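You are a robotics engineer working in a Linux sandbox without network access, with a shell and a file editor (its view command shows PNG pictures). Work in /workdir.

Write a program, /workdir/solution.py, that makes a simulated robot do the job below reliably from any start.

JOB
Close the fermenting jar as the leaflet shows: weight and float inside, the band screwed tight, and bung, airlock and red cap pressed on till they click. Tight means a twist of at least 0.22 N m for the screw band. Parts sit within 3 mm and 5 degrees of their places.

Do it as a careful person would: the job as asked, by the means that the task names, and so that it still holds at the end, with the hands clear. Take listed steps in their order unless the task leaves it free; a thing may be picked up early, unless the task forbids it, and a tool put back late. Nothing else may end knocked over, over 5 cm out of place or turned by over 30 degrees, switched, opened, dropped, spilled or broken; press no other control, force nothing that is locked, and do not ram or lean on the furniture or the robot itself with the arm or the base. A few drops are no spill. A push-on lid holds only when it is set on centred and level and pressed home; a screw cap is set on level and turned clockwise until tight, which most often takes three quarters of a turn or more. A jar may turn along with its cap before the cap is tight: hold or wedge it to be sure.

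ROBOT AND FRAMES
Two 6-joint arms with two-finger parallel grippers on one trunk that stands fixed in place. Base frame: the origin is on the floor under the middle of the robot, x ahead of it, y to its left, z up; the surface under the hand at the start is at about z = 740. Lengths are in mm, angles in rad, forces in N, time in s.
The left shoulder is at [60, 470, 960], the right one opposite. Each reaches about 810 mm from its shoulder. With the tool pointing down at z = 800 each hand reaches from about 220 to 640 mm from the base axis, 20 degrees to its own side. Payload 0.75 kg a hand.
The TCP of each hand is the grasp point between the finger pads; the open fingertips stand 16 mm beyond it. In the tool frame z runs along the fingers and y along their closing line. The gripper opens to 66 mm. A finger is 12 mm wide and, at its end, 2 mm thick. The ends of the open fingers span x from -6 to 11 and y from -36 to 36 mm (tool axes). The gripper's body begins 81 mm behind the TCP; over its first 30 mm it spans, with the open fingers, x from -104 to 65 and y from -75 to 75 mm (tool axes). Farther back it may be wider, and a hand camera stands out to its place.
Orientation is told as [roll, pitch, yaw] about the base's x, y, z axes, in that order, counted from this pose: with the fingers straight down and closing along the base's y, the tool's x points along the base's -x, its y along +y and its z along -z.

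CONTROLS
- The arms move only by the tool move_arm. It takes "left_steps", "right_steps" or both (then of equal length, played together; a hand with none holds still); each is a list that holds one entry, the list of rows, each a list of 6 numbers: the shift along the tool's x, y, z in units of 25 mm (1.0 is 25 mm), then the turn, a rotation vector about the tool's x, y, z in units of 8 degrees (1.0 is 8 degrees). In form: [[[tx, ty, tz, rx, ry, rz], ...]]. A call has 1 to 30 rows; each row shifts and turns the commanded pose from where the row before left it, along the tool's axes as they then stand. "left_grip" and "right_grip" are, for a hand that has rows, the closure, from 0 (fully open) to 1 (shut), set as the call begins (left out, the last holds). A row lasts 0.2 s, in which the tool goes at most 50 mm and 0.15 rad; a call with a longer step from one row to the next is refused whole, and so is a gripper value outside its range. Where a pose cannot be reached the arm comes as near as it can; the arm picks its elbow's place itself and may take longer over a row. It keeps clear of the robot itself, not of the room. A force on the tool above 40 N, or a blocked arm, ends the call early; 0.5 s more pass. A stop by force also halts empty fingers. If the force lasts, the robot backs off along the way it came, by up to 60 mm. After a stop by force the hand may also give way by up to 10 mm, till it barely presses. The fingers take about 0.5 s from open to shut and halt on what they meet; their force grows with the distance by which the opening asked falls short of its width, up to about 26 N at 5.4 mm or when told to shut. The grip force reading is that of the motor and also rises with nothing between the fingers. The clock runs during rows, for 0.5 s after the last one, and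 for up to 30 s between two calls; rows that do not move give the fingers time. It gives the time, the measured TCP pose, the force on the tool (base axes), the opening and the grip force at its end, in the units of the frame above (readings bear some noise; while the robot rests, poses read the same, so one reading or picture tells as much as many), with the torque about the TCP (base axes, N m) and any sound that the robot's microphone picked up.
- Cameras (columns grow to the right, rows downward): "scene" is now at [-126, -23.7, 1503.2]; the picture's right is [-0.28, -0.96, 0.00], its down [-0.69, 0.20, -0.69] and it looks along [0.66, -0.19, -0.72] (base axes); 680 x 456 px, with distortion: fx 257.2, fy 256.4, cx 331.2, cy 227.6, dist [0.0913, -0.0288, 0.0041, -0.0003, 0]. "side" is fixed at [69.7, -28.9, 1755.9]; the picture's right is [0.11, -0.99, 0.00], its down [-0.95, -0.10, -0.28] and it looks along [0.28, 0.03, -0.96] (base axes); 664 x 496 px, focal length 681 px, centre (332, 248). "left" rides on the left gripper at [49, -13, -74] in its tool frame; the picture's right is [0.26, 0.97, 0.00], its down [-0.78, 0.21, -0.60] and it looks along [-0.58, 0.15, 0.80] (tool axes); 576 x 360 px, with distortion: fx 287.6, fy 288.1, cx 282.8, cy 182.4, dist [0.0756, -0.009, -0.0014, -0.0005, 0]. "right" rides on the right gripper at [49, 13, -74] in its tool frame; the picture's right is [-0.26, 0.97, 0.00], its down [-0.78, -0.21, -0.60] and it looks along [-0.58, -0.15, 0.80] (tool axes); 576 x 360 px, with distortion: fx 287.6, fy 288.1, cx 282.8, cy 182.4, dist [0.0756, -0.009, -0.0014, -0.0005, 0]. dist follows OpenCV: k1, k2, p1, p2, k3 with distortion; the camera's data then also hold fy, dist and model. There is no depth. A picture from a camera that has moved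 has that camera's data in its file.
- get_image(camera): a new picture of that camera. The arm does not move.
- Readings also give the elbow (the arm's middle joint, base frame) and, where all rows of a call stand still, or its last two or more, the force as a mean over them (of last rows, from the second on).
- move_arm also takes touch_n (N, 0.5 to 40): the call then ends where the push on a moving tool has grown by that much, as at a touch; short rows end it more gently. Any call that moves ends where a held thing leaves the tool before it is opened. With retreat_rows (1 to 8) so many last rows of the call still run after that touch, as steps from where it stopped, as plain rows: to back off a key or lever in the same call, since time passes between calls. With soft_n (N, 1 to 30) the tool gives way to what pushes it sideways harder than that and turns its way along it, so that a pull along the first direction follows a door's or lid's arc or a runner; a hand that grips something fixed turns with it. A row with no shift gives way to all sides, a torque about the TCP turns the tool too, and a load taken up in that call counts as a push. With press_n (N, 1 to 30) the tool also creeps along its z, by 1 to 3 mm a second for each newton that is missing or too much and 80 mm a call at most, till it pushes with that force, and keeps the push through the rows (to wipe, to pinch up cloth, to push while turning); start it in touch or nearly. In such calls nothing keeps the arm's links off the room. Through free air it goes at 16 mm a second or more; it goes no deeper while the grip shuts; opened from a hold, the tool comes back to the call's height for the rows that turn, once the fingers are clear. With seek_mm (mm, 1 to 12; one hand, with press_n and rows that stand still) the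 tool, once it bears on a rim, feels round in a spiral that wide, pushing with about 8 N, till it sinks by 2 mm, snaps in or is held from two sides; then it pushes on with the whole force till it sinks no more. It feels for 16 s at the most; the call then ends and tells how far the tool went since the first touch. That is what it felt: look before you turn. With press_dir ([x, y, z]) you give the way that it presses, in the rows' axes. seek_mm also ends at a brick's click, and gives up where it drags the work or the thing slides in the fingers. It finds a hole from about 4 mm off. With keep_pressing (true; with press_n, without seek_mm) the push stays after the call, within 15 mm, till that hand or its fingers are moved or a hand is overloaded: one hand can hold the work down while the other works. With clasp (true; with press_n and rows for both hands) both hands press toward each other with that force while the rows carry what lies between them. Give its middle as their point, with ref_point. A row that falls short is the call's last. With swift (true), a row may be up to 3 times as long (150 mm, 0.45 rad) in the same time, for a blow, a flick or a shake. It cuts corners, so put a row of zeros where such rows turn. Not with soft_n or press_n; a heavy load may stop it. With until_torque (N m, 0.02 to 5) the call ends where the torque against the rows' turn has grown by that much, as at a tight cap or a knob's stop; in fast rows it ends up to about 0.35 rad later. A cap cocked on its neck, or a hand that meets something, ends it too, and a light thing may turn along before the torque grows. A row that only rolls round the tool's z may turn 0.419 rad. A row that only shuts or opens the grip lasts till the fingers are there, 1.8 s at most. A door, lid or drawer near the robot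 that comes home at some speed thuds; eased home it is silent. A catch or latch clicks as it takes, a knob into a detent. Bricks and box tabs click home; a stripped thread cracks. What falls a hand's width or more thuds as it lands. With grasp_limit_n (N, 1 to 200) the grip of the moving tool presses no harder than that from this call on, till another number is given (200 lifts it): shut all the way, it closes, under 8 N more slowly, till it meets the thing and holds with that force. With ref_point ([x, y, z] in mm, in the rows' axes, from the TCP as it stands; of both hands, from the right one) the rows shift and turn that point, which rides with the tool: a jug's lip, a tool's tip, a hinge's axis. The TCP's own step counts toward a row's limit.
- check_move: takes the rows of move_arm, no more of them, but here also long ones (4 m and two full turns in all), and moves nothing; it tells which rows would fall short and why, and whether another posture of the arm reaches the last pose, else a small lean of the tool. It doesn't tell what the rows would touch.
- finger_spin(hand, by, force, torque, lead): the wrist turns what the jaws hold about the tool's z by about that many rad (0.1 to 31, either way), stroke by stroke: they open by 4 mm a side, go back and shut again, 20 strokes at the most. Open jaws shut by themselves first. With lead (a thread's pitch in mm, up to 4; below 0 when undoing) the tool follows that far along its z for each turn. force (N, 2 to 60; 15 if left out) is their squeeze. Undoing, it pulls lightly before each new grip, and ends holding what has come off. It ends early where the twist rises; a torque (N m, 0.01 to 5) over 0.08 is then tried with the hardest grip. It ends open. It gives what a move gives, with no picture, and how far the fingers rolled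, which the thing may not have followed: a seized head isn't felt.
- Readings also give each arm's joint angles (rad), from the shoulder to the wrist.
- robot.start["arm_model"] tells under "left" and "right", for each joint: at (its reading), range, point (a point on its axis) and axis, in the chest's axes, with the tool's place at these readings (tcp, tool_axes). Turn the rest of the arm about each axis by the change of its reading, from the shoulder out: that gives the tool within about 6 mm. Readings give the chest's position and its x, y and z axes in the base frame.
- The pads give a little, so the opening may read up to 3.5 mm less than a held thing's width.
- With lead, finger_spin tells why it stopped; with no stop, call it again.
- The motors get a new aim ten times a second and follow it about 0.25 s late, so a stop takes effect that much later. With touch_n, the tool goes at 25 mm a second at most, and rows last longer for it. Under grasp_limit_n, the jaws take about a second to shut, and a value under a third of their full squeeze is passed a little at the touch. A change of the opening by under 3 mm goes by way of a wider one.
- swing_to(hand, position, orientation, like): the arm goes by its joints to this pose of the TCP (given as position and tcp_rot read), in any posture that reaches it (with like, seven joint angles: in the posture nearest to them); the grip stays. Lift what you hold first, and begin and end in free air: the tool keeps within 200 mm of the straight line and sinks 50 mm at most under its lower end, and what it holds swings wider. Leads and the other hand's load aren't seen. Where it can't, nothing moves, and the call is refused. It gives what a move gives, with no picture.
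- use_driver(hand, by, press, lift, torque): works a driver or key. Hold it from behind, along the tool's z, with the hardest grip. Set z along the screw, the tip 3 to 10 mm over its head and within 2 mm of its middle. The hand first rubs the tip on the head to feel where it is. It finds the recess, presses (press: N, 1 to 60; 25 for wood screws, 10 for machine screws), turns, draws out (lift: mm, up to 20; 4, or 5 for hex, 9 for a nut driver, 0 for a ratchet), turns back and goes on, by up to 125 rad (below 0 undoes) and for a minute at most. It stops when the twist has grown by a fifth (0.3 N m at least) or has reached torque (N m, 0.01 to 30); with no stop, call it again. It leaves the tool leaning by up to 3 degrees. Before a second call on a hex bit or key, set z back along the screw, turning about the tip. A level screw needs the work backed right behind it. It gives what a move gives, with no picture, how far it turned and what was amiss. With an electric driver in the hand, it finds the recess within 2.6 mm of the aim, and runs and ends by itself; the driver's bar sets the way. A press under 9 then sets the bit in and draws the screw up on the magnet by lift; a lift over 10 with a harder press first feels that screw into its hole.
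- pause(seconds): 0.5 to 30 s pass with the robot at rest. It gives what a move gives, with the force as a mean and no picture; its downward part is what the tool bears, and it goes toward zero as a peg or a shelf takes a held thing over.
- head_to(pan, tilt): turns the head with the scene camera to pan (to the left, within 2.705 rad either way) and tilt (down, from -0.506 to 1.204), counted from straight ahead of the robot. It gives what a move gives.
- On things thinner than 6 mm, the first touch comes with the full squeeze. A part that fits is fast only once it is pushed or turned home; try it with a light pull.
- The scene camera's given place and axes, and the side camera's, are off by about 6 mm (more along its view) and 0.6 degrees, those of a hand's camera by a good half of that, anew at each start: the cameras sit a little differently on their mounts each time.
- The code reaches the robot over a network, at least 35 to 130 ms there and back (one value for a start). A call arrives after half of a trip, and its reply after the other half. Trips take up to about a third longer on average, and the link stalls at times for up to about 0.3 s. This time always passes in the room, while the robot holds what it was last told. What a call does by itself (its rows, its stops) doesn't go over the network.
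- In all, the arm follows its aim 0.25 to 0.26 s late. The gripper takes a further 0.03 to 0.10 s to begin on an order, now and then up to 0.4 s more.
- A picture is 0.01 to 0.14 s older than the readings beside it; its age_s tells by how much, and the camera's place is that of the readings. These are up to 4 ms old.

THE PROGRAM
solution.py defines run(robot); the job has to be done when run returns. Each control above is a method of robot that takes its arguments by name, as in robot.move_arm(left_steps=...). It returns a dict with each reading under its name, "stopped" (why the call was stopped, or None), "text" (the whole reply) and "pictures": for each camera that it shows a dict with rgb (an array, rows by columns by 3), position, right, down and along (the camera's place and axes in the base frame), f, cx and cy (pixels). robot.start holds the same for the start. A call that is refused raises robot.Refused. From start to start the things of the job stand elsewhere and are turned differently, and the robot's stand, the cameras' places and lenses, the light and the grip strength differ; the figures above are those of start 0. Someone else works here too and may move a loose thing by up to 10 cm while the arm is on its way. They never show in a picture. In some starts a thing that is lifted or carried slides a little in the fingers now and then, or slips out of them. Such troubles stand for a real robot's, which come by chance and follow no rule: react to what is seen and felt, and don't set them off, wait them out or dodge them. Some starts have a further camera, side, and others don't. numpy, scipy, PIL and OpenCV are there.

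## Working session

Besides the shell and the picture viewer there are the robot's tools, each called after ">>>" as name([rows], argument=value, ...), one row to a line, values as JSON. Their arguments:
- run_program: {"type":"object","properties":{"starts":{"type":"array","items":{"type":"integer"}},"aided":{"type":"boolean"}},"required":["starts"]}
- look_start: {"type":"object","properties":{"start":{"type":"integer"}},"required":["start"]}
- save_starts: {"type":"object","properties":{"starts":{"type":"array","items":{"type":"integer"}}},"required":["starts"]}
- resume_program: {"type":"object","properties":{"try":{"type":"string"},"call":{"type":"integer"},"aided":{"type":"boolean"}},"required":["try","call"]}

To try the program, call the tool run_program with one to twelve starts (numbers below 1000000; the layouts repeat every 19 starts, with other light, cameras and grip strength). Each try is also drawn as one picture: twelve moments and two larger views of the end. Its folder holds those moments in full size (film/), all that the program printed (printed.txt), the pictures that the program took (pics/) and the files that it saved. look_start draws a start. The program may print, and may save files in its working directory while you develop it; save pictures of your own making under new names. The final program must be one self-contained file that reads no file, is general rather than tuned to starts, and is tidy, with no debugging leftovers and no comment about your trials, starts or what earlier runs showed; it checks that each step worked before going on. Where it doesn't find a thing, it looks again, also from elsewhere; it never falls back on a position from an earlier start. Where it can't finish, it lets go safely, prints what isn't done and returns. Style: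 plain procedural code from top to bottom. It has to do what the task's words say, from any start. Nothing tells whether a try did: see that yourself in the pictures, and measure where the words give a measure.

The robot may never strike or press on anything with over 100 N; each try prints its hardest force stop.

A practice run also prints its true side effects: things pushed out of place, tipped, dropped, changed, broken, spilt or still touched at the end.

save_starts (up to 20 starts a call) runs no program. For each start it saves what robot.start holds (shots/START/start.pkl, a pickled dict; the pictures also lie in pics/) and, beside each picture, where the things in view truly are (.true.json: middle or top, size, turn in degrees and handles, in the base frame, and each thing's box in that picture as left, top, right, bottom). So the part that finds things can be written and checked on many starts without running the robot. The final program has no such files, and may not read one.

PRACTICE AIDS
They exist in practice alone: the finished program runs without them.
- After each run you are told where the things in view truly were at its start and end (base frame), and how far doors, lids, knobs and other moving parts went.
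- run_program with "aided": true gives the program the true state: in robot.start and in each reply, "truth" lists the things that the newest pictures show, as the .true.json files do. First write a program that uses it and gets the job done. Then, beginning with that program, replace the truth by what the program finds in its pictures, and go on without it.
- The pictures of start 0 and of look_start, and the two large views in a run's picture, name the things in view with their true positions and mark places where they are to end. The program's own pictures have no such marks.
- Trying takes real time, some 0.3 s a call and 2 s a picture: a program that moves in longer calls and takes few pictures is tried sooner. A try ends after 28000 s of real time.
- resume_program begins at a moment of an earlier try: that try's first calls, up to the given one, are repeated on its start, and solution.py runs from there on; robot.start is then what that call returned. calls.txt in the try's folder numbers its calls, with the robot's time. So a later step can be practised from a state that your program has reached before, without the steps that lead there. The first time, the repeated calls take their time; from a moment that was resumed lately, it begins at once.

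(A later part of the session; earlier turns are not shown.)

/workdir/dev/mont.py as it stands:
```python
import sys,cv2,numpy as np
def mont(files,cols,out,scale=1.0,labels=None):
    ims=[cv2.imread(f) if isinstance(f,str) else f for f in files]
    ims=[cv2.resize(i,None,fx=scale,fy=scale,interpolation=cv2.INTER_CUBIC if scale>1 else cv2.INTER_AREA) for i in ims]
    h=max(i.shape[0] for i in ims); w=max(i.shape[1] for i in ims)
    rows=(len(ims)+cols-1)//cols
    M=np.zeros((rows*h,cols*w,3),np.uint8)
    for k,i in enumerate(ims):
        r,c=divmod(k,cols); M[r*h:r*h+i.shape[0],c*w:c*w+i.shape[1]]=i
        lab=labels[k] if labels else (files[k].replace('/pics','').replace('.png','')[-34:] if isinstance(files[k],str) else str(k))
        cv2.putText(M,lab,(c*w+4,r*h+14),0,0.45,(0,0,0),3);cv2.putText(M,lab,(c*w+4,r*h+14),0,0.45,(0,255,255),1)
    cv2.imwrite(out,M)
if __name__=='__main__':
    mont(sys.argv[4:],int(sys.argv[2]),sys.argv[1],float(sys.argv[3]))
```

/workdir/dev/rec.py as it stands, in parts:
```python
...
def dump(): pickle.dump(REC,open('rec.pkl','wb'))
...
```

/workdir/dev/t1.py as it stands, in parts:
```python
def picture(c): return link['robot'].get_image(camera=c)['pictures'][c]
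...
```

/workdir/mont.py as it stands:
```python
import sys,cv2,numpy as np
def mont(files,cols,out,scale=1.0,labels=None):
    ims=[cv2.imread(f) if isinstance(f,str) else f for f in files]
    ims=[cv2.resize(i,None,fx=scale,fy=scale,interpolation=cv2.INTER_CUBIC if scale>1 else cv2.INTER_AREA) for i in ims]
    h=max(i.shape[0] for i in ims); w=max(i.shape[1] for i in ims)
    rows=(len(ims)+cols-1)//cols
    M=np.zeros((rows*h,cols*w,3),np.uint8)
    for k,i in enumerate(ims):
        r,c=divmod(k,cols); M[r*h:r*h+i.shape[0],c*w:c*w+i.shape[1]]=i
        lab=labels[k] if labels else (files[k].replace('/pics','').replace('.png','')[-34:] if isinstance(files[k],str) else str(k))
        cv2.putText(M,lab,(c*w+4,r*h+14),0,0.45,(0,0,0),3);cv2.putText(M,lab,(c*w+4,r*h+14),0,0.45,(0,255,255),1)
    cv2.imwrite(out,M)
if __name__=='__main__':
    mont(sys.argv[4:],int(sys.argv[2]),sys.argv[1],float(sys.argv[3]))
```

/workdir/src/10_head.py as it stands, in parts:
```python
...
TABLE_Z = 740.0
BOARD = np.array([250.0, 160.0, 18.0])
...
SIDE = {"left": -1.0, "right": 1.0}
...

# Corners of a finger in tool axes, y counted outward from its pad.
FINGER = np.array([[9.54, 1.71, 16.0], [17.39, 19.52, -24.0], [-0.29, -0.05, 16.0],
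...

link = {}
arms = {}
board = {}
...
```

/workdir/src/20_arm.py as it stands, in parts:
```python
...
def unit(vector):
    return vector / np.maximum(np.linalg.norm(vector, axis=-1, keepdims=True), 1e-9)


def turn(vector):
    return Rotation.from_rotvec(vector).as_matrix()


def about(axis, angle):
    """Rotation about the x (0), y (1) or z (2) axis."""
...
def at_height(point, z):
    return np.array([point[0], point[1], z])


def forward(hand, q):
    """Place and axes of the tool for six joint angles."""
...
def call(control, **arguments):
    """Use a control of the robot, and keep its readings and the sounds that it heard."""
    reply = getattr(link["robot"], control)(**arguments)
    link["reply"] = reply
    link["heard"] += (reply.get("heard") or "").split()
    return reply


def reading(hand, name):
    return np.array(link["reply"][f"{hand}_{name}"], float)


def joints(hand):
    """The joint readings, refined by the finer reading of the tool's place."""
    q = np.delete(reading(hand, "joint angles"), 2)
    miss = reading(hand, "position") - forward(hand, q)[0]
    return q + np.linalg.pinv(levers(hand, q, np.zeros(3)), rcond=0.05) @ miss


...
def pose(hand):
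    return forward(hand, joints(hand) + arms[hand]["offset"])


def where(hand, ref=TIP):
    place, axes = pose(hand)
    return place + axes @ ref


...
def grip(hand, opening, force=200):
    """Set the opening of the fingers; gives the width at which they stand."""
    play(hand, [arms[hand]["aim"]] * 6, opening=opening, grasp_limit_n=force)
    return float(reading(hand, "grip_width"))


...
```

>>> run_program(starts=[4,8,2,18,9,16,17,26,41,53,63,88], aided=true)

```text
start 4: the program ran to its end; ended at 64 s after 51 calls; force stops 0; side effects: none; picture: runs/035_start4/film.png
truly, at the start (base frame, mm): fermenting jar middle [337.0, 65.0, 807.0], turned 28.0 degrees; pickling weight middle [311.0, -224.0, 771.0], turned -82.0 degrees; airlock lid middle [390.0, -212.0, 767.0], turned -82.0 degrees; airlock float middle [314.0, -284.0, 779.0], turned -82.0 degrees; screw band middle [397.0, -297.0, 767.0], turned -82.0 degrees; rubber bung middle [482.0, -122.0, 752.0], turned -21.0 degrees; airlock middle [403.0, -34.0, 778.0], turned -53.0 degrees; airlock cap middle [335.0, -395.0, 764.0], turned -82.0 degrees; airlock parts board middle [362.0, -302.0, 749.0], turned -82.0 degrees; fermenting jar leaflet middle [704.0, 10.0, 873.0], turned -91.0 degrees
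truly, at the end (base frame, mm): fermenting jar middle [337.0, 65.0, 807.0], turned 28.0 degrees; pickling weight middle [311.0, -224.0, 771.0], turned -82.0 degrees; airlock lid middle [390.0, -212.0, 767.0], turned -82.0 degrees; airlock float middle [314.0, -284.0, 779.0], turned -82.0 degrees; screw band middle [397.0, -297.0, 767.0], turned -82.0 degrees; rubber bung middle [482.0, -122.0, 752.0], turned -21.0 degrees; airlock middle [403.0, -34.0, 778.0], turned -53.0 degrees; airlock cap middle [335.0, -395.0, 764.0], turned -82.0 degrees; airlock parts board middle [362.0, -302.0, 749.0], turned -82.0 degrees; shipping label middle [495.0, 620.0, 815.0], turned -90.0 degrees; label feeder middle [521.0, 620.0, 777.0], turned -90.0 degrees

start 8: the program ran to its end; ended at 62 s after 51 calls; force stops 0; side effects: none; picture: runs/035_start8/film.png
truly, at the start (base frame, mm): fermenting jar middle [403.0, 103.0, 807.0], turned 56.0 degrees; pickling weight middle [325.0, -20.0, 771.0], turned -91.0 degrees; airlock lid middle [404.0, -22.0, 767.0], turned -91.0 degrees; airlock float middle [318.0, -79.0, 779.0], turned -91.0 degrees; screw band middle [397.0, -106.0, 767.0], turned -91.0 degrees; rubber bung middle [508.0, -113.0, 752.0], turned -28.0 degrees; airlock middle [485.0, -299.0, 778.0], turned 49.0 degrees; airlock cap middle [320.0, -193.0, 764.0], turned -91.0 degrees; airlock parts board middle [362.0, -106.0, 749.0], turned -91.0 degrees
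truly, at the end (base frame, mm): fermenting jar middle [403.0, 103.0, 807.0], turned 56.0 degrees; pickling weight middle [325.0, -20.0, 771.0], turned -91.0 degrees; airlock lid middle [404.0, -22.0, 767.0], turned -91.0 degrees; airlock float middle [318.0, -79.0, 779.0], turned -91.0 degrees; screw band middle [397.0, -106.0, 767.0], turned -91.0 degrees; rubber bung middle [508.0, -113.0, 752.0], turned -28.0 degrees; airlock middle [485.0, -299.0, 778.0], turned 49.0 degrees; airlock cap middle [320.0, -193.0, 764.0], turned -91.0 degrees; shipping label middle [545.0, 720.0, 815.0], turned -90.0 degrees; airlock parts board middle [362.0, -106.0, 749.0], turned -91.0 degrees

start 2: the program ran to its end; ended at 64 s after 51 calls; force stops 0; side effects: none; picture: runs/035_start2/film.png
truly, at the start (base frame, mm): fermenting jar middle [481.0, 71.0, 807.0], turned -60.0 degrees; pickling weight middle [331.0, -68.0, 771.0], turned -84.0 degrees; airlock lid middle [411.0, -60.0, 767.0], turned -84.0 degrees; airlock float middle [332.0, -128.0, 779.0], turned -84.0 degrees; screw band middle [414.0, -145.0, 767.0], turned -84.0 degrees; rubber bung middle [380.0, -377.0, 752.0], turned -175.0 degrees; airlock middle [365.0, 135.0, 778.0], turned -109.0 degrees; airlock cap middle [349.0, -240.0, 764.0], turned -84.0 degrees; airlock parts board middle [379.0, -148.0, 749.0], turned -84.0 degrees
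truly, at the end (base frame, mm): fermenting jar middle [481.0, 71.0, 807.0], turned -60.0 degrees; pickling weight middle [331.0, -68.0, 771.0], turned -84.0 degrees; airlock lid middle [411.0, -60.0, 767.0], turned -84.0 degrees; airlock float middle [332.0, -128.0, 779.0], turned -84.0 degrees; screw band middle [414.0, -145.0, 767.0], turned -84.0 degrees; rubber bung middle [380.0, -377.0, 752.0], turned -175.0 degrees; airlock middle [365.0, 135.0, 778.0], turned -109.0 degrees; airlock cap middle [349.0, -240.0, 764.0], turned -84.0 degrees; airlock parts board middle [379.0, -148.0, 749.0], turned -84.0 degrees; shipping label middle [545.0, 720.0, 815.0], turned -90.0 degrees

start 18: the program ran to its end; ended at 62 s after 51 calls; force stops 0; side effects: none; picture: runs/035_start18/film.png
truly, at the start (base frame, mm): fermenting jar middle [534.0, 166.0, 807.0], turned -126.0 degrees; pickling weight middle [386.0, -43.0, 771.0], turned -110.0 degrees; airlock lid middle [461.0, -70.0, 767.0], turned -110.0 degrees; airlock float middle [361.0, -98.0, 779.0], turned -110.0 degrees; screw band middle [428.0, -149.0, 767.0], turned -110.0 degrees; rubber bung middle [390.0, 125.0, 752.0], turned 153.0 degrees; airlock middle [570.0, -42.0, 778.0], turned 43.0 degrees; airlock cap middle [327.0, -206.0, 764.0], turned -110.0 degrees; airlock parts board middle [395.0, -137.0, 749.0], turned -110.0 degrees
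truly, at the end (base frame, mm): fermenting jar middle [534.0, 166.0, 807.0], turned -126.0 degrees; pickling weight middle [386.0, -43.0, 771.0], turned -110.0 degrees; airlock lid middle [461.0, -70.0, 767.0], turned -110.0 degrees; airlock float middle [361.0, -98.0, 779.0], turned -110.0 degrees; screw band middle [428.0, -149.0, 767.0], turned -110.0 degrees; rubber bung middle [390.0, 125.0, 752.0], turned 153.0 degrees; airlock middle [570.0, -42.0, 778.0], turned 43.0 degrees; airlock cap middle [327.0, -206.0, 764.0], turned -110.0 degrees; airlock parts board middle [395.0, -137.0, 749.0], turned -110.0 degrees; shipping label middle [545.0, 720.0, 815.0], turned -90.0 degrees

start 9: the program ran to its end; ended at 68 s after 51 calls; force stops 0; side effects: none; picture: runs/035_start9/film.png
truly, at the start (base frame, mm): fermenting jar middle [357.0, 11.0, 807.0], turned -113.0 degrees; pickling weight middle [390.0, -125.0, 771.0], turned -90.0 degrees; airlock lid middle [470.0, -125.0, 767.0], turned -90.0 degrees; airlock float middle [385.0, -185.0, 779.0], turned -90.0 degrees; screw band middle [465.0, -210.0, 767.0], turned -90.0 degrees; rubber bung middle [390.0, -235.0, 758.0], turned -90.0 degrees; airlock middle [293.0, -260.0, 778.0], turned 119.0 degrees; airlock cap middle [390.0, -298.0, 764.0], turned -90.0 degrees; airlock parts board middle [430.0, -210.0, 749.0], turned -90.0 degrees; fermenting jar leaflet middle [752.0, 81.0, 873.0], turned -104.0 degrees
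truly, at the end (base frame, mm): fermenting jar middle [357.0, 11.0, 807.0], turned -113.0 degrees; pickling weight middle [390.0, -125.0, 771.0], turned -90.0 degrees; airlock lid middle [470.0, -125.0, 767.0], turned -90.0 degrees; airlock float middle [385.0, -185.0, 779.0], turned -90.0 degrees; screw band middle [465.0, -210.0, 767.0], turned -90.0 degrees; rubber bung middle [390.0, -235.0, 758.0], turned -90.0 degrees; airlock middle [293.0, -260.0, 778.0], turned 119.0 degrees; airlock cap middle [390.0, -298.0, 764.0], turned -90.0 degrees; airlock parts board middle [430.0, -210.0, 749.0], turned -90.0 degrees; shipping label middle [545.0, 670.0, 815.0], turned -90.0 degrees; label feeder middle [571.0, 670.0, 777.0], turned -90.0 degrees

start 16: the program ran to its end; ended at 62 s after 51 calls; force stops 0; side effects: none; picture: runs/035_start16/film.png
truly, at the start (base frame, mm): fermenting jar middle [495.0, 36.0, 807.0], turned -127.0 degrees; pickling weight middle [290.0, -18.0, 771.0], turned -90.0 degrees; airlock lid middle [370.0, -18.0, 767.0], turned -90.0 degrees; airlock float middle [284.0, -78.0, 779.0], turned -90.0 degrees; screw band middle [364.0, -103.0, 767.0], turned -90.0 degrees; rubber bung middle [479.0, -71.0, 752.0], turned 22.0 degrees; airlock middle [360.0, -388.0, 778.0], turned -85.0 degrees; airlock cap middle [289.0, -191.0, 764.0], turned -90.0 degrees; airlock parts board middle [329.0, -103.0, 749.0], turned -90.0 degrees; fermenting jar leaflet middle [700.0, 206.0, 873.0], turned -77.0 degrees
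truly, at the end (base frame, mm): fermenting jar middle [495.0, 36.0, 807.0], turned -127.0 degrees; pickling weight middle [290.0, -18.0, 771.0], turned -90.0 degrees; airlock lid middle [370.0, -18.0, 767.0], turned -90.0 degrees; airlock float middle [284.0, -78.0, 779.0], turned -90.0 degrees; screw band middle [364.0, -103.0, 767.0], turned -90.0 degrees; rubber bung middle [479.0, -71.0, 752.0], turned 22.0 degrees; airlock middle [360.0, -388.0, 778.0], turned -85.0 degrees; airlock cap middle [289.0, -191.0, 764.0], turned -90.0 degrees; shipping label middle [495.0, 720.0, 815.0], turned -90.0 degrees; label feeder middle [521.0, 720.0, 777.0], turned -90.0 degrees; airlock parts board middle [329.0, -103.0, 749.0], turned -90.0 degrees

start 17: the program ran to its end; ended at 63 s after 51 calls; force stops 0; side effects: none; picture: runs/035_start17/film.png
truly, at the start (base frame, mm): fermenting jar middle [408.0, 171.0, 807.0], turned -108.0 degrees; pickling weight middle [360.0, -33.0, 771.0], turned -101.0 degrees; airlock lid middle [438.0, -48.0, 767.0], turned -101.0 degrees; airlock float middle [344.0, -91.0, 779.0], turned -101.0 degrees; screw band middle [418.0, -131.0, 767.0], turned -101.0 degrees; rubber bung middle [439.0, 58.0, 752.0], turned -165.0 degrees; airlock middle [385.0, 45.0, 778.0], turned -65.0 degrees; airlock cap middle [328.0, -203.0, 764.0], turned -101.0 degrees; airlock parts board middle [383.0, -124.0, 749.0], turned -101.0 degrees
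truly, at the end (base frame, mm): fermenting jar middle [408.0, 171.0, 807.0], turned -108.0 degrees; pickling weight middle [360.0, -33.0, 771.0], turned -101.0 degrees; airlock lid middle [438.0, -48.0, 767.0], turned -101.0 degrees; airlock float middle [344.0, -91.0, 779.0], turned -101.0 degrees; screw band middle [418.0, -131.0, 767.0], turned -101.0 degrees; rubber bung middle [439.0, 58.0, 752.0], turned -165.0 degrees; airlock middle [385.0, 45.0, 778.0], turned -65.0 degrees; airlock cap middle [328.0, -203.0, 764.0], turned -101.0 degrees; airlock parts board middle [383.0, -124.0, 749.0], turned -101.0 degrees; shipping label middle [495.0, 770.0, 815.0], turned -90.0 degrees

start 26: the program ran to its end; ended at 65 s after 51 calls; force stops 0; side effects: none; picture: runs/035_start26/film.png
truly, at the start (base frame, mm): fermenting jar middle [467.0, 195.0, 807.0], turned 45.0 degrees; pickling weight middle [331.0, 37.0, 771.0], turned -81.0 degrees; airlock lid middle [410.0, 49.0, 767.0], turned -81.0 degrees; airlock float middle [335.0, -23.0, 779.0], turned -81.0 degrees; screw band middle [418.0, -36.0, 767.0], turned -81.0 degrees; rubber bung middle [533.0, 23.0, 752.0], turned -142.0 degrees; airlock middle [559.0, -243.0, 778.0], turned 170.0 degrees; airlock cap middle [357.0, -134.0, 764.0], turned -81.0 degrees; airlock parts board middle [383.0, -41.0, 749.0], turned -81.0 degrees
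truly, at the end (base frame, mm): fermenting jar middle [467.0, 195.0, 807.0], turned 45.0 degrees; pickling weight middle [331.0, 37.0, 771.0], turned -81.0 degrees; airlock lid middle [410.0, 49.0, 767.0], turned -81.0 degrees; airlock float middle [335.0, -23.0, 779.0], turned -81.0 degrees; screw band middle [418.0, -36.0, 767.0], turned -81.0 degrees; rubber bung middle [533.0, 23.0, 752.0], turned -142.0 degrees; airlock middle [559.0, -243.0, 778.0], turned 170.0 degrees; airlock cap middle [357.0, -134.0, 764.0], turned -81.0 degrees

start 41: the program ran to its end; ended at 66 s after 51 calls; force stops 0; side effects: none; picture: runs/035_start41/film.png
truly, at the start (base frame, mm): fermenting jar middle [375.0, 161.0, 807.0], turned -109.0 degrees; pickling weight middle [335.0, -96.0, 771.0], turned -85.0 degrees; airlock lid middle [415.0, -89.0, 767.0], turned -85.0 degrees; airlock float middle [335.0, -156.0, 779.0], turned -85.0 degrees; screw band middle [416.0, -175.0, 767.0], turned -85.0 degrees; rubber bung middle [542.0, 115.0, 752.0], turned -8.0 degrees; airlock middle [574.0, -27.0, 778.0], turned -31.0 degrees; airlock cap middle [349.0, -268.0, 764.0], turned -85.0 degrees; airlock parts board middle [381.0, -177.0, 749.0], turned -85.0 degrees; fermenting jar leaflet middle [732.0, 143.0, 873.0], turned -97.0 degrees
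truly, at the end (base frame, mm): fermenting jar middle [375.0, 161.0, 807.0], turned -109.0 degrees; pickling weight middle [335.0, -96.0, 771.0], turned -85.0 degrees; airlock lid middle [415.0, -89.0, 767.0], turned -85.0 degrees; airlock float middle [335.0, -156.0, 779.0], turned -85.0 degrees; screw band middle [416.0, -175.0, 767.0], turned -85.0 degrees; rubber bung middle [542.0, 115.0, 752.0], turned -8.0 degrees; airlock middle [574.0, -27.0, 778.0], turned -31.0 degrees; airlock cap middle [349.0, -268.0, 764.0], turned -85.0 degrees; airlock parts board middle [381.0, -177.0, 749.0], turned -85.0 degrees; shipping label middle [545.0, 720.0, 815.0], turned -90.0 degrees

start 53: the program ran to its end; ended at 68 s after 51 calls; force stops 0; side effects: none; picture: runs/035_start53/film.png
truly, at the start (base frame, mm): fermenting jar middle [415.0, 115.0, 807.0], turned 130.0 degrees; pickling weight middle [288.0, -57.0, 771.0], turned -88.0 degrees; airlock lid middle [368.0, -53.0, 767.0], turned -88.0 degrees; airlock float middle [285.0, -117.0, 779.0], turned -88.0 degrees; screw band middle [366.0, -139.0, 767.0], turned -88.0 degrees; rubber bung middle [316.0, 175.0, 752.0], turned 69.0 degrees; airlock middle [523.0, -109.0, 778.0], turned -56.0 degrees; airlock cap middle [295.0, -230.0, 764.0], turned -88.0 degrees; airlock parts board middle [331.0, -140.0, 749.0], turned -88.0 degrees; fermenting jar leaflet middle [669.0, 217.0, 873.0], turned -96.0 degrees
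truly, at the end (base frame, mm): fermenting jar middle [415.0, 115.0, 807.0], turned 130.0 degrees; pickling weight middle [288.0, -57.0, 771.0], turned -88.0 degrees; airlock lid middle [368.0, -53.0, 767.0], turned -88.0 degrees; airlock float middle [285.0, -117.0, 779.0], turned -88.0 degrees; screw band middle [366.0, -139.0, 767.0], turned -88.0 degrees; rubber bung middle [316.0, 175.0, 752.0], turned 69.0 degrees; airlock middle [523.0, -109.0, 778.0], turned -56.0 degrees; airlock cap middle [295.0, -230.0, 764.0], turned -88.0 degrees; shipping label middle [495.0, 720.0, 815.0], turned -90.0 degrees; airlock parts board middle [331.0, -140.0, 749.0], turned -88.0 degrees; label feeder middle [521.0, 720.0, 777.0], turned -90.0 degrees

start 63: the program ran to its end; ended at 65 s after 51 calls; force stops 0; side effects: none; picture: runs/035_start63/film.png
truly, at the start (base frame, mm): fermenting jar middle [432.0, 89.0, 807.0], turned 116.0 degrees; pickling weight middle [334.0, -116.0, 771.0], turned -101.0 degrees; airlock lid middle [413.0, -131.0, 767.0], turned -101.0 degrees; airlock float middle [318.0, -174.0, 779.0], turned -101.0 degrees; screw band middle [391.0, -214.0, 767.0], turned -101.0 degrees; rubber bung middle [359.0, -397.0, 752.0], turned -70.0 degrees; airlock middle [473.0, -23.0, 778.0], turned -92.0 degrees; airlock cap middle [301.0, -285.0, 764.0], turned -101.0 degrees; airlock parts board middle [357.0, -207.0, 749.0], turned -101.0 degrees; fermenting jar leaflet middle [630.0, 89.0, 873.0], turned -82.0 degrees
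truly, at the end (base frame, mm): fermenting jar middle [432.0, 89.0, 807.0], turned 116.0 degrees; pickling weight middle [334.0, -116.0, 771.0], turned -101.0 degrees; airlock lid middle [413.0, -131.0, 767.0], turned -101.0 degrees; airlock float middle [318.0, -174.0, 779.0], turned -101.0 degrees; screw band middle [391.0, -214.0, 767.0], turned -101.0 degrees; rubber bung middle [359.0, -397.0, 752.0], turned -70.0 degrees; airlock middle [473.0, -23.0, 778.0], turned -92.0 degrees; airlock cap middle [301.0, -285.0, 764.0], turned -101.0 degrees; shipping label middle [495.0, 670.0, 815.0], turned -90.0 degrees; airlock parts board middle [357.0, -207.0, 749.0], turned -101.0 degrees; label feeder middle [521.0, 670.0, 777.0], turned -90.0 degrees

start 88: the program ran to its end; ended at 64 s after 51 calls; force stops 0; side effects: none; picture: runs/035_start88/film.png
truly, at the start (base frame, mm): fermenting jar middle [440.0, 88.0, 807.0], turned 105.0 degrees; pickling weight middle [306.0, -82.0, 771.0], turned -79.0 degrees; airlock lid middle [384.0, -66.0, 767.0], turned -79.0 degrees; airlock float middle [313.0, -142.0, 779.0], turned -79.0 degrees; screw band middle [396.0, -151.0, 767.0], turned -79.0 degrees; rubber bung middle [560.0, -94.0, 752.0], turned 96.0 degrees; airlock middle [569.0, -12.0, 778.0], turned -79.0 degrees; airlock cap middle [340.0, -252.0, 764.0], turned -79.0 degrees; airlock parts board middle [362.0, -158.0, 749.0], turned -79.0 degrees; fermenting jar leaflet middle [758.0, 72.0, 873.0], turned -73.0 degrees
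truly, at the end (base frame, mm): fermenting jar middle [440.0, 88.0, 807.0], turned 105.0 degrees; pickling weight middle [306.0, -82.0, 771.0], turned -79.0 degrees; airlock lid middle [384.0, -66.0, 767.0], turned -79.0 degrees; airlock float middle [313.0, -142.0, 779.0], turned -79.0 degrees; screw band middle [396.0, -151.0, 767.0], turned -79.0 degrees; rubber bung middle [560.0, -94.0, 752.0], turned 96.0 degrees; airlock middle [569.0, -12.0, 778.0], turned -79.0 degrees; airlock cap middle [340.0, -252.0, 764.0], turned -79.0 degrees; airlock parts board middle [362.0, -158.0, 749.0], turned -79.0 degrees; shipping label middle [545.0, 720.0, 815.0], turned -90.0 degrees
```

```bash
cd /workdir; cat runs/035*/log.txt | tr '\n' ' '
```

```text
T 99.7788188457489 62.0 T 94.74756669998169 62.8 T 102.12317490577698 62.1 T 102.2527596950531 63.8 T 107.76836943626404 65.0 T 103.68671131134033 64.1 T 106.47722291946411 65.5 T 98.54357719421387 67.8 T 96.1011004447937 65.2 T 98.97780799865723 62.1 T 96.94835567474365 63.7 T 104.61137700080872 67.5 
```

```bash
cd /workdir
cat > dev/rd.py <<'E'
import pickle,glob,cv2,re,sys,numpy as np
sys.path.insert(0,'/workdir')
from mont import mont
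np.set_printoptions(precision=1,suppress=True,linewidth=200)
def load(d):
    d=d if d.startswith('runs') else glob.glob('runs/'+d)[0]
    R,D=pickle.load(open(d+'/rec.pkl','rb'))
    F=sorted((f for f in glob.glob(d+'/pics/*.png')),key=lambda f:int(f.split('/')[-1].split('_')[0]))[-len(R):]
    for r,f in zip(R,F):
        assert r['cam'] in f;r['file']=f;r['pic']['rgb']=cv2.imread(f)[...,::-1].copy()
    return R
def bgr(r): return (r['pic']['rgb'][::-1,::-1,::-1] if r['cam'] in('left','right') else r['pic']['rgb'][...,::-1]).copy()
if __name__=='__main__':
    R=[r for d in sys.argv[1].split(',') for r in (lambda R:eval('R['+sys.argv[5]+']') if len(sys.argv)>5 else R)([r for r in load(d) if re.search(sys.argv[2],r['tag']+' '+r['cam'])])]
    mont([bgr(r) for r in R],int(sys.argv[3]),'v/a.png',float(sys.argv[4]),[f"{r['n']} {r['tag']} {r['cam']}" for r in R]);print(len(R))
E
python3 dev/rd.py 035_start8 . 6 0.52
```

```text
24
```

View /workdir/v/a.png

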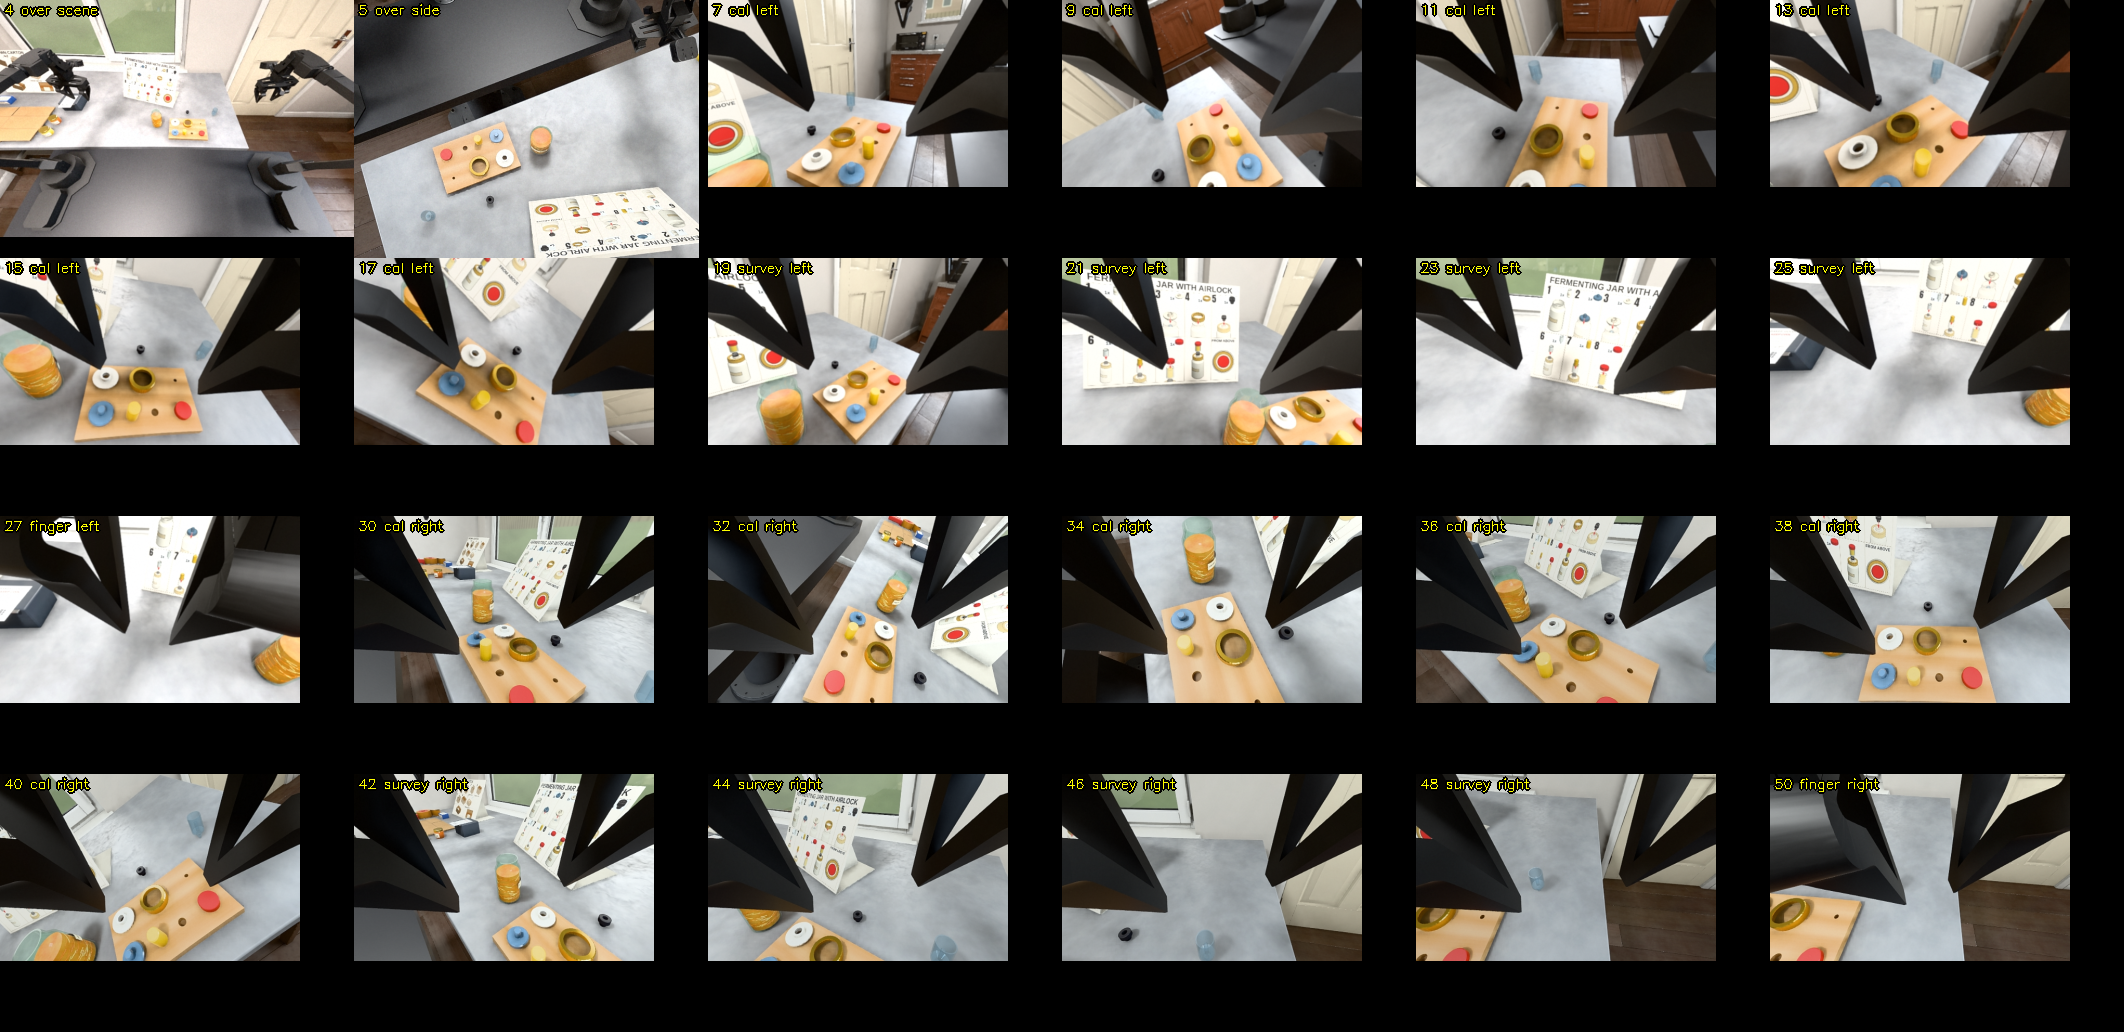

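```bash
cd /workdir; cat > src/30_see.py <<'E'
# ---------------------------------------------------------------- pictures

def as_view(picture):
    u, _, v = np.linalg.svd(np.array([picture["right"], picture["down"], picture["along"]]).T)
    image = cv2.GaussianBlur(np.asarray(picture["rgb"], np.float32), (0, 0), 0.7)
    return {"place": np.array(picture["position"], float), "axes": u @ v, "image": image,
            "focal": np.array([picture["f"], picture.get("fy", picture["f"])]),
            "centre": np.array([picture["cx"], picture["cy"]]),
            "dist": np.array(picture.get("dist", np.zeros(5))),
            "free": np.pad(np.ones(np.subtract(image.shape[:2], 8), np.float32), 4)}


def look(hand):
    """A picture of a hand's camera, with the camera's calibrated pose."""
    view = as_view(link["robot"].get_image(camera=hand)["pictures"][hand])
    view["hand"] = hand
    view["arms"] = {each: (joints(each), float(reading(each, "grip_width"))) for each in SIDE}
    return locate_view(view)


def camera_pose(hand, q, offset, mount):
    place, axes = forward(hand, q + offset)
    return {"place": place + axes @ mount["place"], "axes": axes @ mount["axes"]}


def locate_view(view):
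    """Set the camera's pose from the calibration, and blank out the fingers of both hands."""
    own = view["hand"]
    view.update(camera_pose(own, view["arms"][own][0], arms[own]["offset"], arms[own]["mount"]))
    view["free"][4:-4, 4:-4] = 1
    height, width = view["free"].shape
    for hand, (q, opening) in view["arms"].items():
        place, axes = forward(hand, q + arms[hand]["offset"])
        for side in (1, -1):
            corners = place + finger_corners(opening, side, 1.55) @ axes.T
            if ((corners - view["place"]) @ view["axes"][:, 2]).min() > 10:
                pixels = project(view, corners)
                if hand == own:
                    pixels = np.vstack([pixels, [width * (side > 0), height]])
                hull = cv2.convexHull(np.round(pixels).astype(np.int32))
                cv2.fillConvexPoly(view["free"], hull, 0)
                cv2.polylines(view["free"], [hull], True, 0, 6)
    return view


def finger_corners(opening, side, length):
    """The corners of a fingertip and of a cut through the finger farther back, in tool axes."""
    corners = np.vstack([FINGER[0], FINGER[0] + length * (FINGER[1] - FINGER[0])])
    return (corners + [0, opening / 2, 0]) * [1, side, 1]


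def project(view, points):
    return lens(view, (points - view["place"]) @ view["axes"])


def lens(view, seen):
    k1, k2, p1, p2, k3 = view["dist"]
    depth = np.maximum(seen[..., 2], 1e-3)
    x, y = np.clip(seen[..., 0] / depth, -1.5, 1.5), np.clip(seen[..., 1] / depth, -1.1, 1.1)
    square = x * x + y * y
    gain = 1 + square * (k1 + square * (k2 + square * k3))
    bent = [x * gain + 2 * p1 * x * y + p2 * (square + 2 * x * x),
            y * gain + 2 * p2 * x * y + p1 * (square + 2 * y * y)]
    return np.stack(bent, axis=-1) * view["focal"] + view["centre"]


def sample(image, pixels, border=cv2.BORDER_CONSTANT):
    grid = pixels.reshape(len(pixels), -1, 2).astype(np.float32)
    values = cv2.remap(image, grid, None, cv2.INTER_LINEAR, borderMode=border)
    return values.reshape(pixels.shape[:-1] + image.shape[2:])


def tint(view, colour):
    """How much each pixel has of a colour, whatever the exposure."""
    r, g, b = np.moveaxis(view["image"] + 8, -1, 0)
    if colour in ("black", "white"):
        bright = np.percentile(b, 80)
        return np.clip(b / bright if colour == "white" else 1.4 - (r + g + b) / bright, 0, 1.5)
    red, yellow, blue = (r - g) / (r + g), (g - b) / (g + b), (b - r) / (b + r + 40)
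    return {"red": np.clip(3 * red - 0.6, 0, 1), "orange": np.clip(-3 * blue, 0, 2),
            "yellow": np.clip(2 * yellow - 3 * np.abs(red), 0, 1), "wood": np.clip((r - b) / 90, 0, 1.5),
            "blue": np.clip(3 * blue, 0, 1), "pale blue": np.clip(6 * blue, -0.5, 1.2)}[colour]


def grain(image, blur, floor):
    """The direction of the edges as a doubled angle, of length 1 where an edge is clear."""
    smooth = np.atleast_3d(cv2.GaussianBlur(image, (0, 0), blur))
    dy, dx = np.gradient(smooth, axis=(0, 1))
    power = (dx * dx + dy * dy).sum(axis=-1, keepdims=True) + floor ** 2
    return np.dstack([(dx * dx - dy * dy).sum(axis=-1), 2 * (dx * dy).sum(axis=-1)]) / power


def doubled(normals):
    return np.stack([normals[:, 0] ** 2 - normals[:, 1] ** 2, 2 * normals[:, 0] * normals[:, 1]], -1)


def trace(view, points, tangents, outward):
    """Pixels of points on an outline, and the outline's outward normals in the picture."""
    pixels = project(view, points)
    along = unit(project(view, points + 0.1 * tangents) - pixels)
    normals = along[:, ::-1] * [1, -1]
    sense = ((project(view, points + 0.1 * outward) - pixels) * normals).sum(axis=1)
    return pixels, normals * np.where(sense < 0, -1, 1)[:, None]


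def edges(image, pixels, normals, reach):
    """The edge near each pixel along its normal, with a weight. A grey image must fall outward."""
    steps = np.arange(-reach - 1, reach + 1.01, 0.5)
    lines = pixels[:, None] + steps[:, None] * normals[:, None]
    along = (normals[:, ::-1] * [1, -1])[:, None]
    values = sum(sample(image, lines + k * along, cv2.BORDER_REPLICATE) for k in (-1.5, 0, 1.5)) / 3
    fall = values[:, :-2] - values[:, 2:]
    fall = np.maximum(fall, 0) if image.ndim == 2 else np.linalg.norm(fall, axis=-1)
    before, here, after = fall[:, :-2], fall[:, 1:-1], fall[:, 2:]
    merit = (here >= before) * (here > after) * np.sqrt(here) * np.exp(-(steps[2:-2] / reach) ** 2)
    best = np.arange(len(pixels)), merit.argmax(axis=1)
    curve = np.minimum(before[best] - 2 * here[best] + after[best], -1e-6)
    shift = steps[2:-2][best[1]] + 0.25 * np.clip((before[best] - after[best]) / curve, -1, 1)
    return pixels + shift[:, None] * normals, (merit[best] > 0) * np.clip((here[best] - 2.5) / 12, 0, 1)


def from_above(views, maps, z):
    """The mean of the views' maps over a level grid at height z, as far as it is seen."""
    total, count = 0.0, 0.1 * len(views)
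    for view, values in zip(views, maps):
        pixels = project(view, np.dstack([GRID, np.broadcast_to(z, GRID.shape[:2])]))
        seen = sample(view["free"], pixels)
        total, count = total + seen * sample(values, pixels), count + seen
    return (total / count).astype(np.float32)


E
cat > src/40_calib.py <<'E'
# ---------------------------------------------------------------- calibration on the board

def find_board():
    """Find the wooden board roughly with the head's camera, turning the head if need be."""
    span = np.arange(-45, 46) * GRID_STEP
    cells = np.dstack(np.meshgrid(span, span, indexing="ij"))
    for pan in (0.0, -0.4, 0.4):
        call("head_to", pan=pan, tilt=0.9)
        view = as_view(link["robot"].get_image(camera="scene")["pictures"]["scene"])
        wood = from_above([view], [np.minimum(tint(view, "wood"), 0.9)], TABLE_Z + BOARD[2])
        guesses = []
        for yaw in np.arange(0, np.pi, 0.04):
            beyond = (np.abs(cells @ about(2, yaw)[:2, :2]) - BOARD[:2] / 2).max(axis=-1)
            score = cv2.filter2D(wood, -1, contrast_kernel(beyond, 24))
            guesses.append((score.max(), *GRID.reshape(-1, 2)[score.argmax()], yaw))
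        if max(guesses)[0] > 0.2:
            board["pose"] = np.array(max(guesses)[1:])
            return
    raise RuntimeError("the parts board was not found")


def contrast_kernel(beyond, rim):
    """Weights that compare the inside of a shape with a rim around it."""
    inside, around = beyond < 0, (beyond > 0) & (beyond < rim)
    return (inside / inside.sum() - around / around.sum()).astype(np.float32)


def beyond_board(points):
    """Distance outside the board's edge, below 0 on the board."""
    local = (np.asarray(points)[..., :2] - board["pose"][:2]) @ about(2, board["pose"][2])[:2, :2]
    over = np.abs(local) - BOARD[:2] / 2
    return np.linalg.norm(np.maximum(over, 0), axis=-1) + np.minimum(over.max(axis=-1), 0)


def ground(points):
    return TABLE_Z + BOARD[2] * (beyond_board(points) < 0)


def on_board(view, board_pose):
    """The view with its camera's pose counted from the board."""
    axes = about(2, board_pose[2])
    return dict(view, place=(view["place"] - at_height(board_pose, TABLE_Z)) @ axes, axes=axes.T @ view["axes"])


def board_outline(view):
    """Where the wood meets the background: lower edges on the near sides, upper ones on the far."""
    lines = []
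    for k in range(4):
        outward, along = about(2, k * np.pi / 2).T[:2]
        middle = outward * BOARD / 2
        middle[2] = 0.0 if (view["place"] - middle) @ outward > 0 else BOARD[2]
        lines += [(middle + t * along * BOARD, along, outward) for t in np.linspace(-0.47, 0.47, 25)]
    return np.moveaxis(lines, 1, 0)


def finger_outline(opening):
    lines = []
    for side in (1, -1):
        corners = finger_corners(opening, side, 1.0)
        for a, b, last in ((0, 4, 0.8), (2, 6, 0.8), (1, 2, 0.8)):
            along, outward = corners[b] - corners[a], corners[[a, b]].mean(axis=0) - corners.mean(axis=0)
            lines += [(corners[a] + t * along, unit(along), unit(outward)) for t in np.linspace(0.15, last, 30)]
    return np.moveaxis(lines, 1, 0)


def swivel(view, wood):
    """The view turned so that the board's outline falls on the edges of the wood."""
    outline = board_outline(view)
    normals = trace(view, *outline)[1]
    slope = np.dstack(np.gradient(cv2.GaussianBlur(wood, (0, 0), 4))[::-1])
    slope *= view["free"][..., None] / (np.linalg.norm(slope, axis=-1, keepdims=True) + 3)
    span = np.arange(-0.2, 0.201, 0.0125)
    turns = turn(np.stack(np.meshgrid(span, span, np.arange(-0.12, 0.13, 0.04)), -1).reshape(-1, 3))
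    pixels = lens(view, (outline[0] - view["place"]) @ view["axes"] @ turns)
    return dict(view, axes=view["axes"] @ turns[(sample(slope, pixels) * normals).sum(axis=(1, 2)).argmin()])


def calibrate(views):
    """Fit joint offsets, camera mounts and the board's pose to the edges of board and fingers."""
    spread = np.r_[30, 30, 0.1, np.tile(np.repeat([0.04, 0.04, 4.0, 0.007], 3), 2)]
    woods = [90 * tint(view, "wood") for view in views]
    steady = {}
    for hand in SIDE:
        own = [view for view in views if view["hand"] == hand]
        dark = -np.mean([view["image"].max(axis=-1) for view in own], axis=0)
        steady[hand] = own[0], dark, finger_outline(np.mean([view["arms"][hand][1] for view in own]))

    def model(x):
        change = x * spread
        fitted = {hand: {"offset": arms[hand]["offset"] + part[:6],
                         "mount": {"place": arms[hand]["mount"]["place"] + part[6:9],
                                   "axes": turn(part[9:]) @ arms[hand]["mount"]["axes"]}}
                  for hand, part in zip(SIDE, change[3:].reshape(2, 12))}
        return board["pose"] + change[:3], fitted

    def cameras(x):
        board_pose, fitted = model(x)
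        poses = [camera_pose(v["hand"], v["arms"][v["hand"]][0], **fitted[v["hand"]]) for v in views]
        return ([on_board(dict(view, **each), board_pose) for view, each in zip(views, poses)]
                + [dict(steady[hand][0], **fitted[hand]["mount"]) for hand in SIDE])

    def misses(x, matches):
        return [((project(view, points) - found) * normals).sum(axis=1)
                for view, (points, found, normals) in zip(cameras(x), matches)]

    x = np.zeros(len(spread))
    for number, reach in enumerate((20, 12, 8, 5, 3, 3)):
        matches, weights = [], []
        for k, view in enumerate(cameras(x)):
            if k < len(views):
                view = swivel(view, woods[k]) if number == 0 else view
                image, outline = woods[k], board_outline(view)
            else:
                image, outline = steady[view["hand"]][1:]
            pixels, normals = trace(view, *outline)
            found, weight = edges(image, pixels, normals, reach)
            matches.append((outline[0], found, normals))
            weights.append(weight * (sample(view["free"], found) if k < len(views) else 1))
        weight = trust = np.concatenate(weights)
        for _ in range(3):
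            x = least_squares(lambda x: np.r_[np.concatenate(misses(x, matches)) * trust / 2, x], x, max_nfev=2).x
            miss = np.concatenate(misses(x, matches))
            trust = weight / np.hypot(1, 5 * miss / reach)
    if np.mean((np.abs(miss) < 1.5) * weight) < 0.3:
        return False
    board["pose"], fitted = model(x)
    for hand in SIDE:
        arms[hand].update(fitted[hand])
    return np.mean((np.abs(miss) < 1.5) * weight), np.median(np.abs(miss)[weight > .5])


E
python3 - <<'E'
s=open('src/10_head.py').read()
a=s.index("# Corners of a finger");b=s.index("link = {}")
s=s[:a]+'''# The four corners of a fingertip and of the finger 40 mm back, y counted outward from its pad.
FINGER = np.array([[[9.54, 1.71, 16], [9.54, -0.05, 16], [-0.29, -0.05, 16], [-0.29, 1.71, 16]],
                   [[17.39, 19.52, -24], [17.39, 3.98, -24], [-14.77, 3.98, -24], [-14.77, 19.52, -24]]])

GRID_STEP = 4.0
GRID = np.dstack(np.meshgrid(np.arange(150, 760, GRID_STEP), np.arange(-600, 560, GRID_STEP), indexing="ij"))

'''+s[b:]
open('src/10_head.py','w').write(s)
E
cat > dev/off.py <<'E'
exec(open('dev/rd.py').read().split("if __name__")[0])
import time
for f in sorted(glob.glob('src/*.py')): exec(compile(open(f).read(),f,'exec'))
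class Mock:
    def get_image(s,camera): return dict(pictures={camera:s.r['pic']})
    def head_to(s,**k): return link['reply']
def use(r): link.update(robot=Mock(),reply=r['last'],heard=[]);link['robot'].r=r
def vw(r):
    use(r);v=look(r['cam']);v['rec']=r;return v
def restore(r):
    for d,s in zip((arms,board,things),pickle.loads(pickle.dumps(r['state']))): d.clear();d.update(s)
    for a in arms.values():
        if isinstance(a['mount'],tuple): u,_,v=np.linalg.svd(a['mount'][1]);a['mount']=dict(place=a['mount'][0],axes=u@v)
def overlay(v,X,k=3,box=None,col=(0,255,0),im=None,shade=False):
    if im is None:
        im=v['rec']['pic']['rgb'][...,::-1].copy()
        if shade: im[...,2]=np.maximum(im[...,2],(1-v['free'])*110)
        im=cv2.resize(im,None,fx=k,fy=k,interpolation=cv2.INTER_CUBIC)
    uv=project(v,X)
    for p in uv: cv2.circle(im,tuple(np.round((p+0.5)*k-0.5).astype(int).tolist()),0 if k<2 else 1,col,-1)
    if box:
        m=((uv.min(0)+uv.max(0))/2*k).astype(int);im=cv2.getRectSubPix(im,box if isinstance(box,tuple) else (box,box),(float(m[0]),float(m[1])))
    return im
def flip(im): return im[::-1,::-1].copy()
E
cat > dev/tc.py <<'E'
exec(open('dev/off.py').read())
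out={}
for d in sorted(glob.glob('runs/035*'))[:int(sys.argv[1])]:
    R=load(d);restore(R[0]);use(R[0]);t=time.time();find_board();T=R[-1]['truth']['board'];tp=np.array([*T['centre'][:2],np.radians(T['yaw'])%np.pi])
    e0=(board['pose']-tp)*[1,1,57.3];V=[vw(r) for r in R if r['tag']=='cal'];m0={h:arms[h]['mount'] for h in SIDE}
    ok=calibrate(V);print(d[9:],e0,(board['pose']-tp)*[1,1,57.3],np.round(np.array(ok)*10,1),'%.0fs'%(time.time()-t),*[f"{np.degrees(arms[h]['offset'])}{arms[h]['mount']['place']-m0[h]['place']}{np.degrees(Rotation.from_matrix(arms[h]['mount']['axes']@m0[h]['axes'].T).as_rotvec())}" for h in SIDE])
    out[d]=pickle.loads(pickle.dumps((arms,board,things)))
pickle.dump(out,open('v/cal.pkl','wb'))
I=[]
for v in V[::3]:
    locate_view(v);b=on_board(v,board['pose']);im=overlay(b,board_outline(b)[0],2,shade=True);I.append(flip(overlay(dict(v,**arms[v['hand']]['mount']),finger_outline(66)[0],2,im=im)))
mont(I,2,'v/a.png',0.7)
E
timeout 500 python3 dev/tc.py 12 | tr -s ' '
```

```text
start16 [-11. 3. 1.7] [-4.9 -3.8 -0.8] [7.7 1.5] 2s [ 0.5 -0.1 0.2 0.6 -0.7 2. ][-1.1 -0.3 -7.1][ 0. -0.2 -0. ] [ 1.8 0.2 0.1 -5.3 1. -1.8][-1.3 -1.5 0.6][-0.2 -0.3 -0.2]
start17 [ -1. -12. -1.1] [3.2 4.2 1.1] [7.9 1.5] 2s [-0. -0.3 0.2 -1.2 0.5 1.8][ 7.2 0.9 -7.3][ 0.2 -0.2 0. ] [ 1.1 0.1 0. -0.6 -2.6 -1.1][-0.8 0.6 -1.8][-0.2 -0.1 0.1]
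start18 [-9. 1. 1.] [ 0. -4.8 -0.1] [7.4 1.5] 2s [-1. -0.2 -0.2 4.6 -1.2 -0.9][-1.5 -0. 4. ][ 0.1 -0.1 -0.4] [-0.6 0. 0.1 -0.5 0.7 -3.6][ 8.5 -0.7 0.2][-0. -0.2 0.2]
start2 [-1. 4. 0.3] [ 3.6 -1.5 -0.6] [7.7 1.4] 2s [ 0.6 0.2 -0. -1. -1.6 0.6][ 5.2 -2.3 -5.9][-0.1 -0.3 -0.1] [ 0.1 0.4 -0.6 -0.3 -0.3 -1.2][-2.4 2.1 5.5][-0.4 -0.5 0.5]
start26 [-17. -7. -0.5] [ 5.2 1.6 -0.1] [7.6 1.4] 2s [-0.2 0.3 0.1 -0.8 -0.9 0.5][-2.5 -1.8 2.7][-0.2 -0.2 0.2] [ 0.7 -0.1 0.5 -1.2 -2.9 1.1][ 7.6 3.2 -6.2][-0.1 -0.4 0.1]
start4 [0. 2. 0.5] [ 7.1 -0.7 0.1] [7.9 1.5] 2s [-1.5 -0.5 0.5 3.9 -1.5 1.5][-0.1 0. -0.6][-0.3 -0.3 -0.2] [-1.1 0.2 -0.5 3.6 -1.5 -0.3][ 0.4 1.8 -0.7][ 0.1 -0.1 0.1]
start41 [-11. 1. -1.] [ 1.4 -4.5 -0.8] [7.6 1.7] 2s [ 0.1 -0.1 -0. 1.6 -2. -3.7][ 0.4 -0.2 3.3][ 0.5 -0.4 -0.1] [ 1.7 0.9 -0.7 -5.8 0.5 -1.7][ 0.4 -0.6 5.3][-0.1 -0.5 -0.1]
start53 [-5. -4. 2.] [1.2 2.4 0.8] [7.8 1.6] 2s [-0.2 0.1 -0.1 -0.9 1.5 0.6][ 4.1 -5.2 -6. ][-0.1 -0.4 0.1] [ 0.9 0.4 -0.4 -1.1 -1.1 -5.4][-2.9 1.8 4. ][-0.2 -0.6 0.3]
start63 [-11. 7. -1.1] [-5. -2. -0.5] [7.8 1.6] 2s [ 0.1 -0.1 0.2 0.4 0.5 1.1][ 7.2 0.5 -4.1][ 0.2 0. -0.1] [ 0.7 0.1 -0. -2. 1.4 -1.7][-3.1 -4.8 4.9][-0.1 -0. -0.2]
start8 [0. 2. 0.4] [ 3.2 -2. -0.7] [7.6 1.3] 2s [ 0.4 -0.1 0.4 0.1 -2.7 0.7][ 0.8 -1.7 -1.9][ 0.1 -0.2 -0.1] [ 0.7 0.1 -0.1 -2. -0.6 -0.4][-1.9 0.6 5.4][-0. -0.2 -0.6]
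start88 [4. 2. 2.1] [1.2 2.2 0.4] [7.7 1.3] 2s [-0. 0.4 -0.4 -0.6 0.4 -0.1][-2.6 1.4 2.7][-0.2 -0.1 0.1] [-0.8 -0.1 -0. 2.5 -0.5 -1.4][ 1.9 -2.3 1.1][-0.2 -0.1 0.2]
start9 [-4. -6. -0.6] [ 0.1 -2.9 -0. ] [7.7 1.6] 2s [ 0.8 -0.2 -0.1 -0.5 -1.4 2.4][ 5.2 -1.2 -4. ][-0. -0.2 0.2] [-0.2 0.1 -0.2 -0.2 0.5 -1.2][ 5.7 -2.1 0.7][-0.2 -0.1 -0.1]
```

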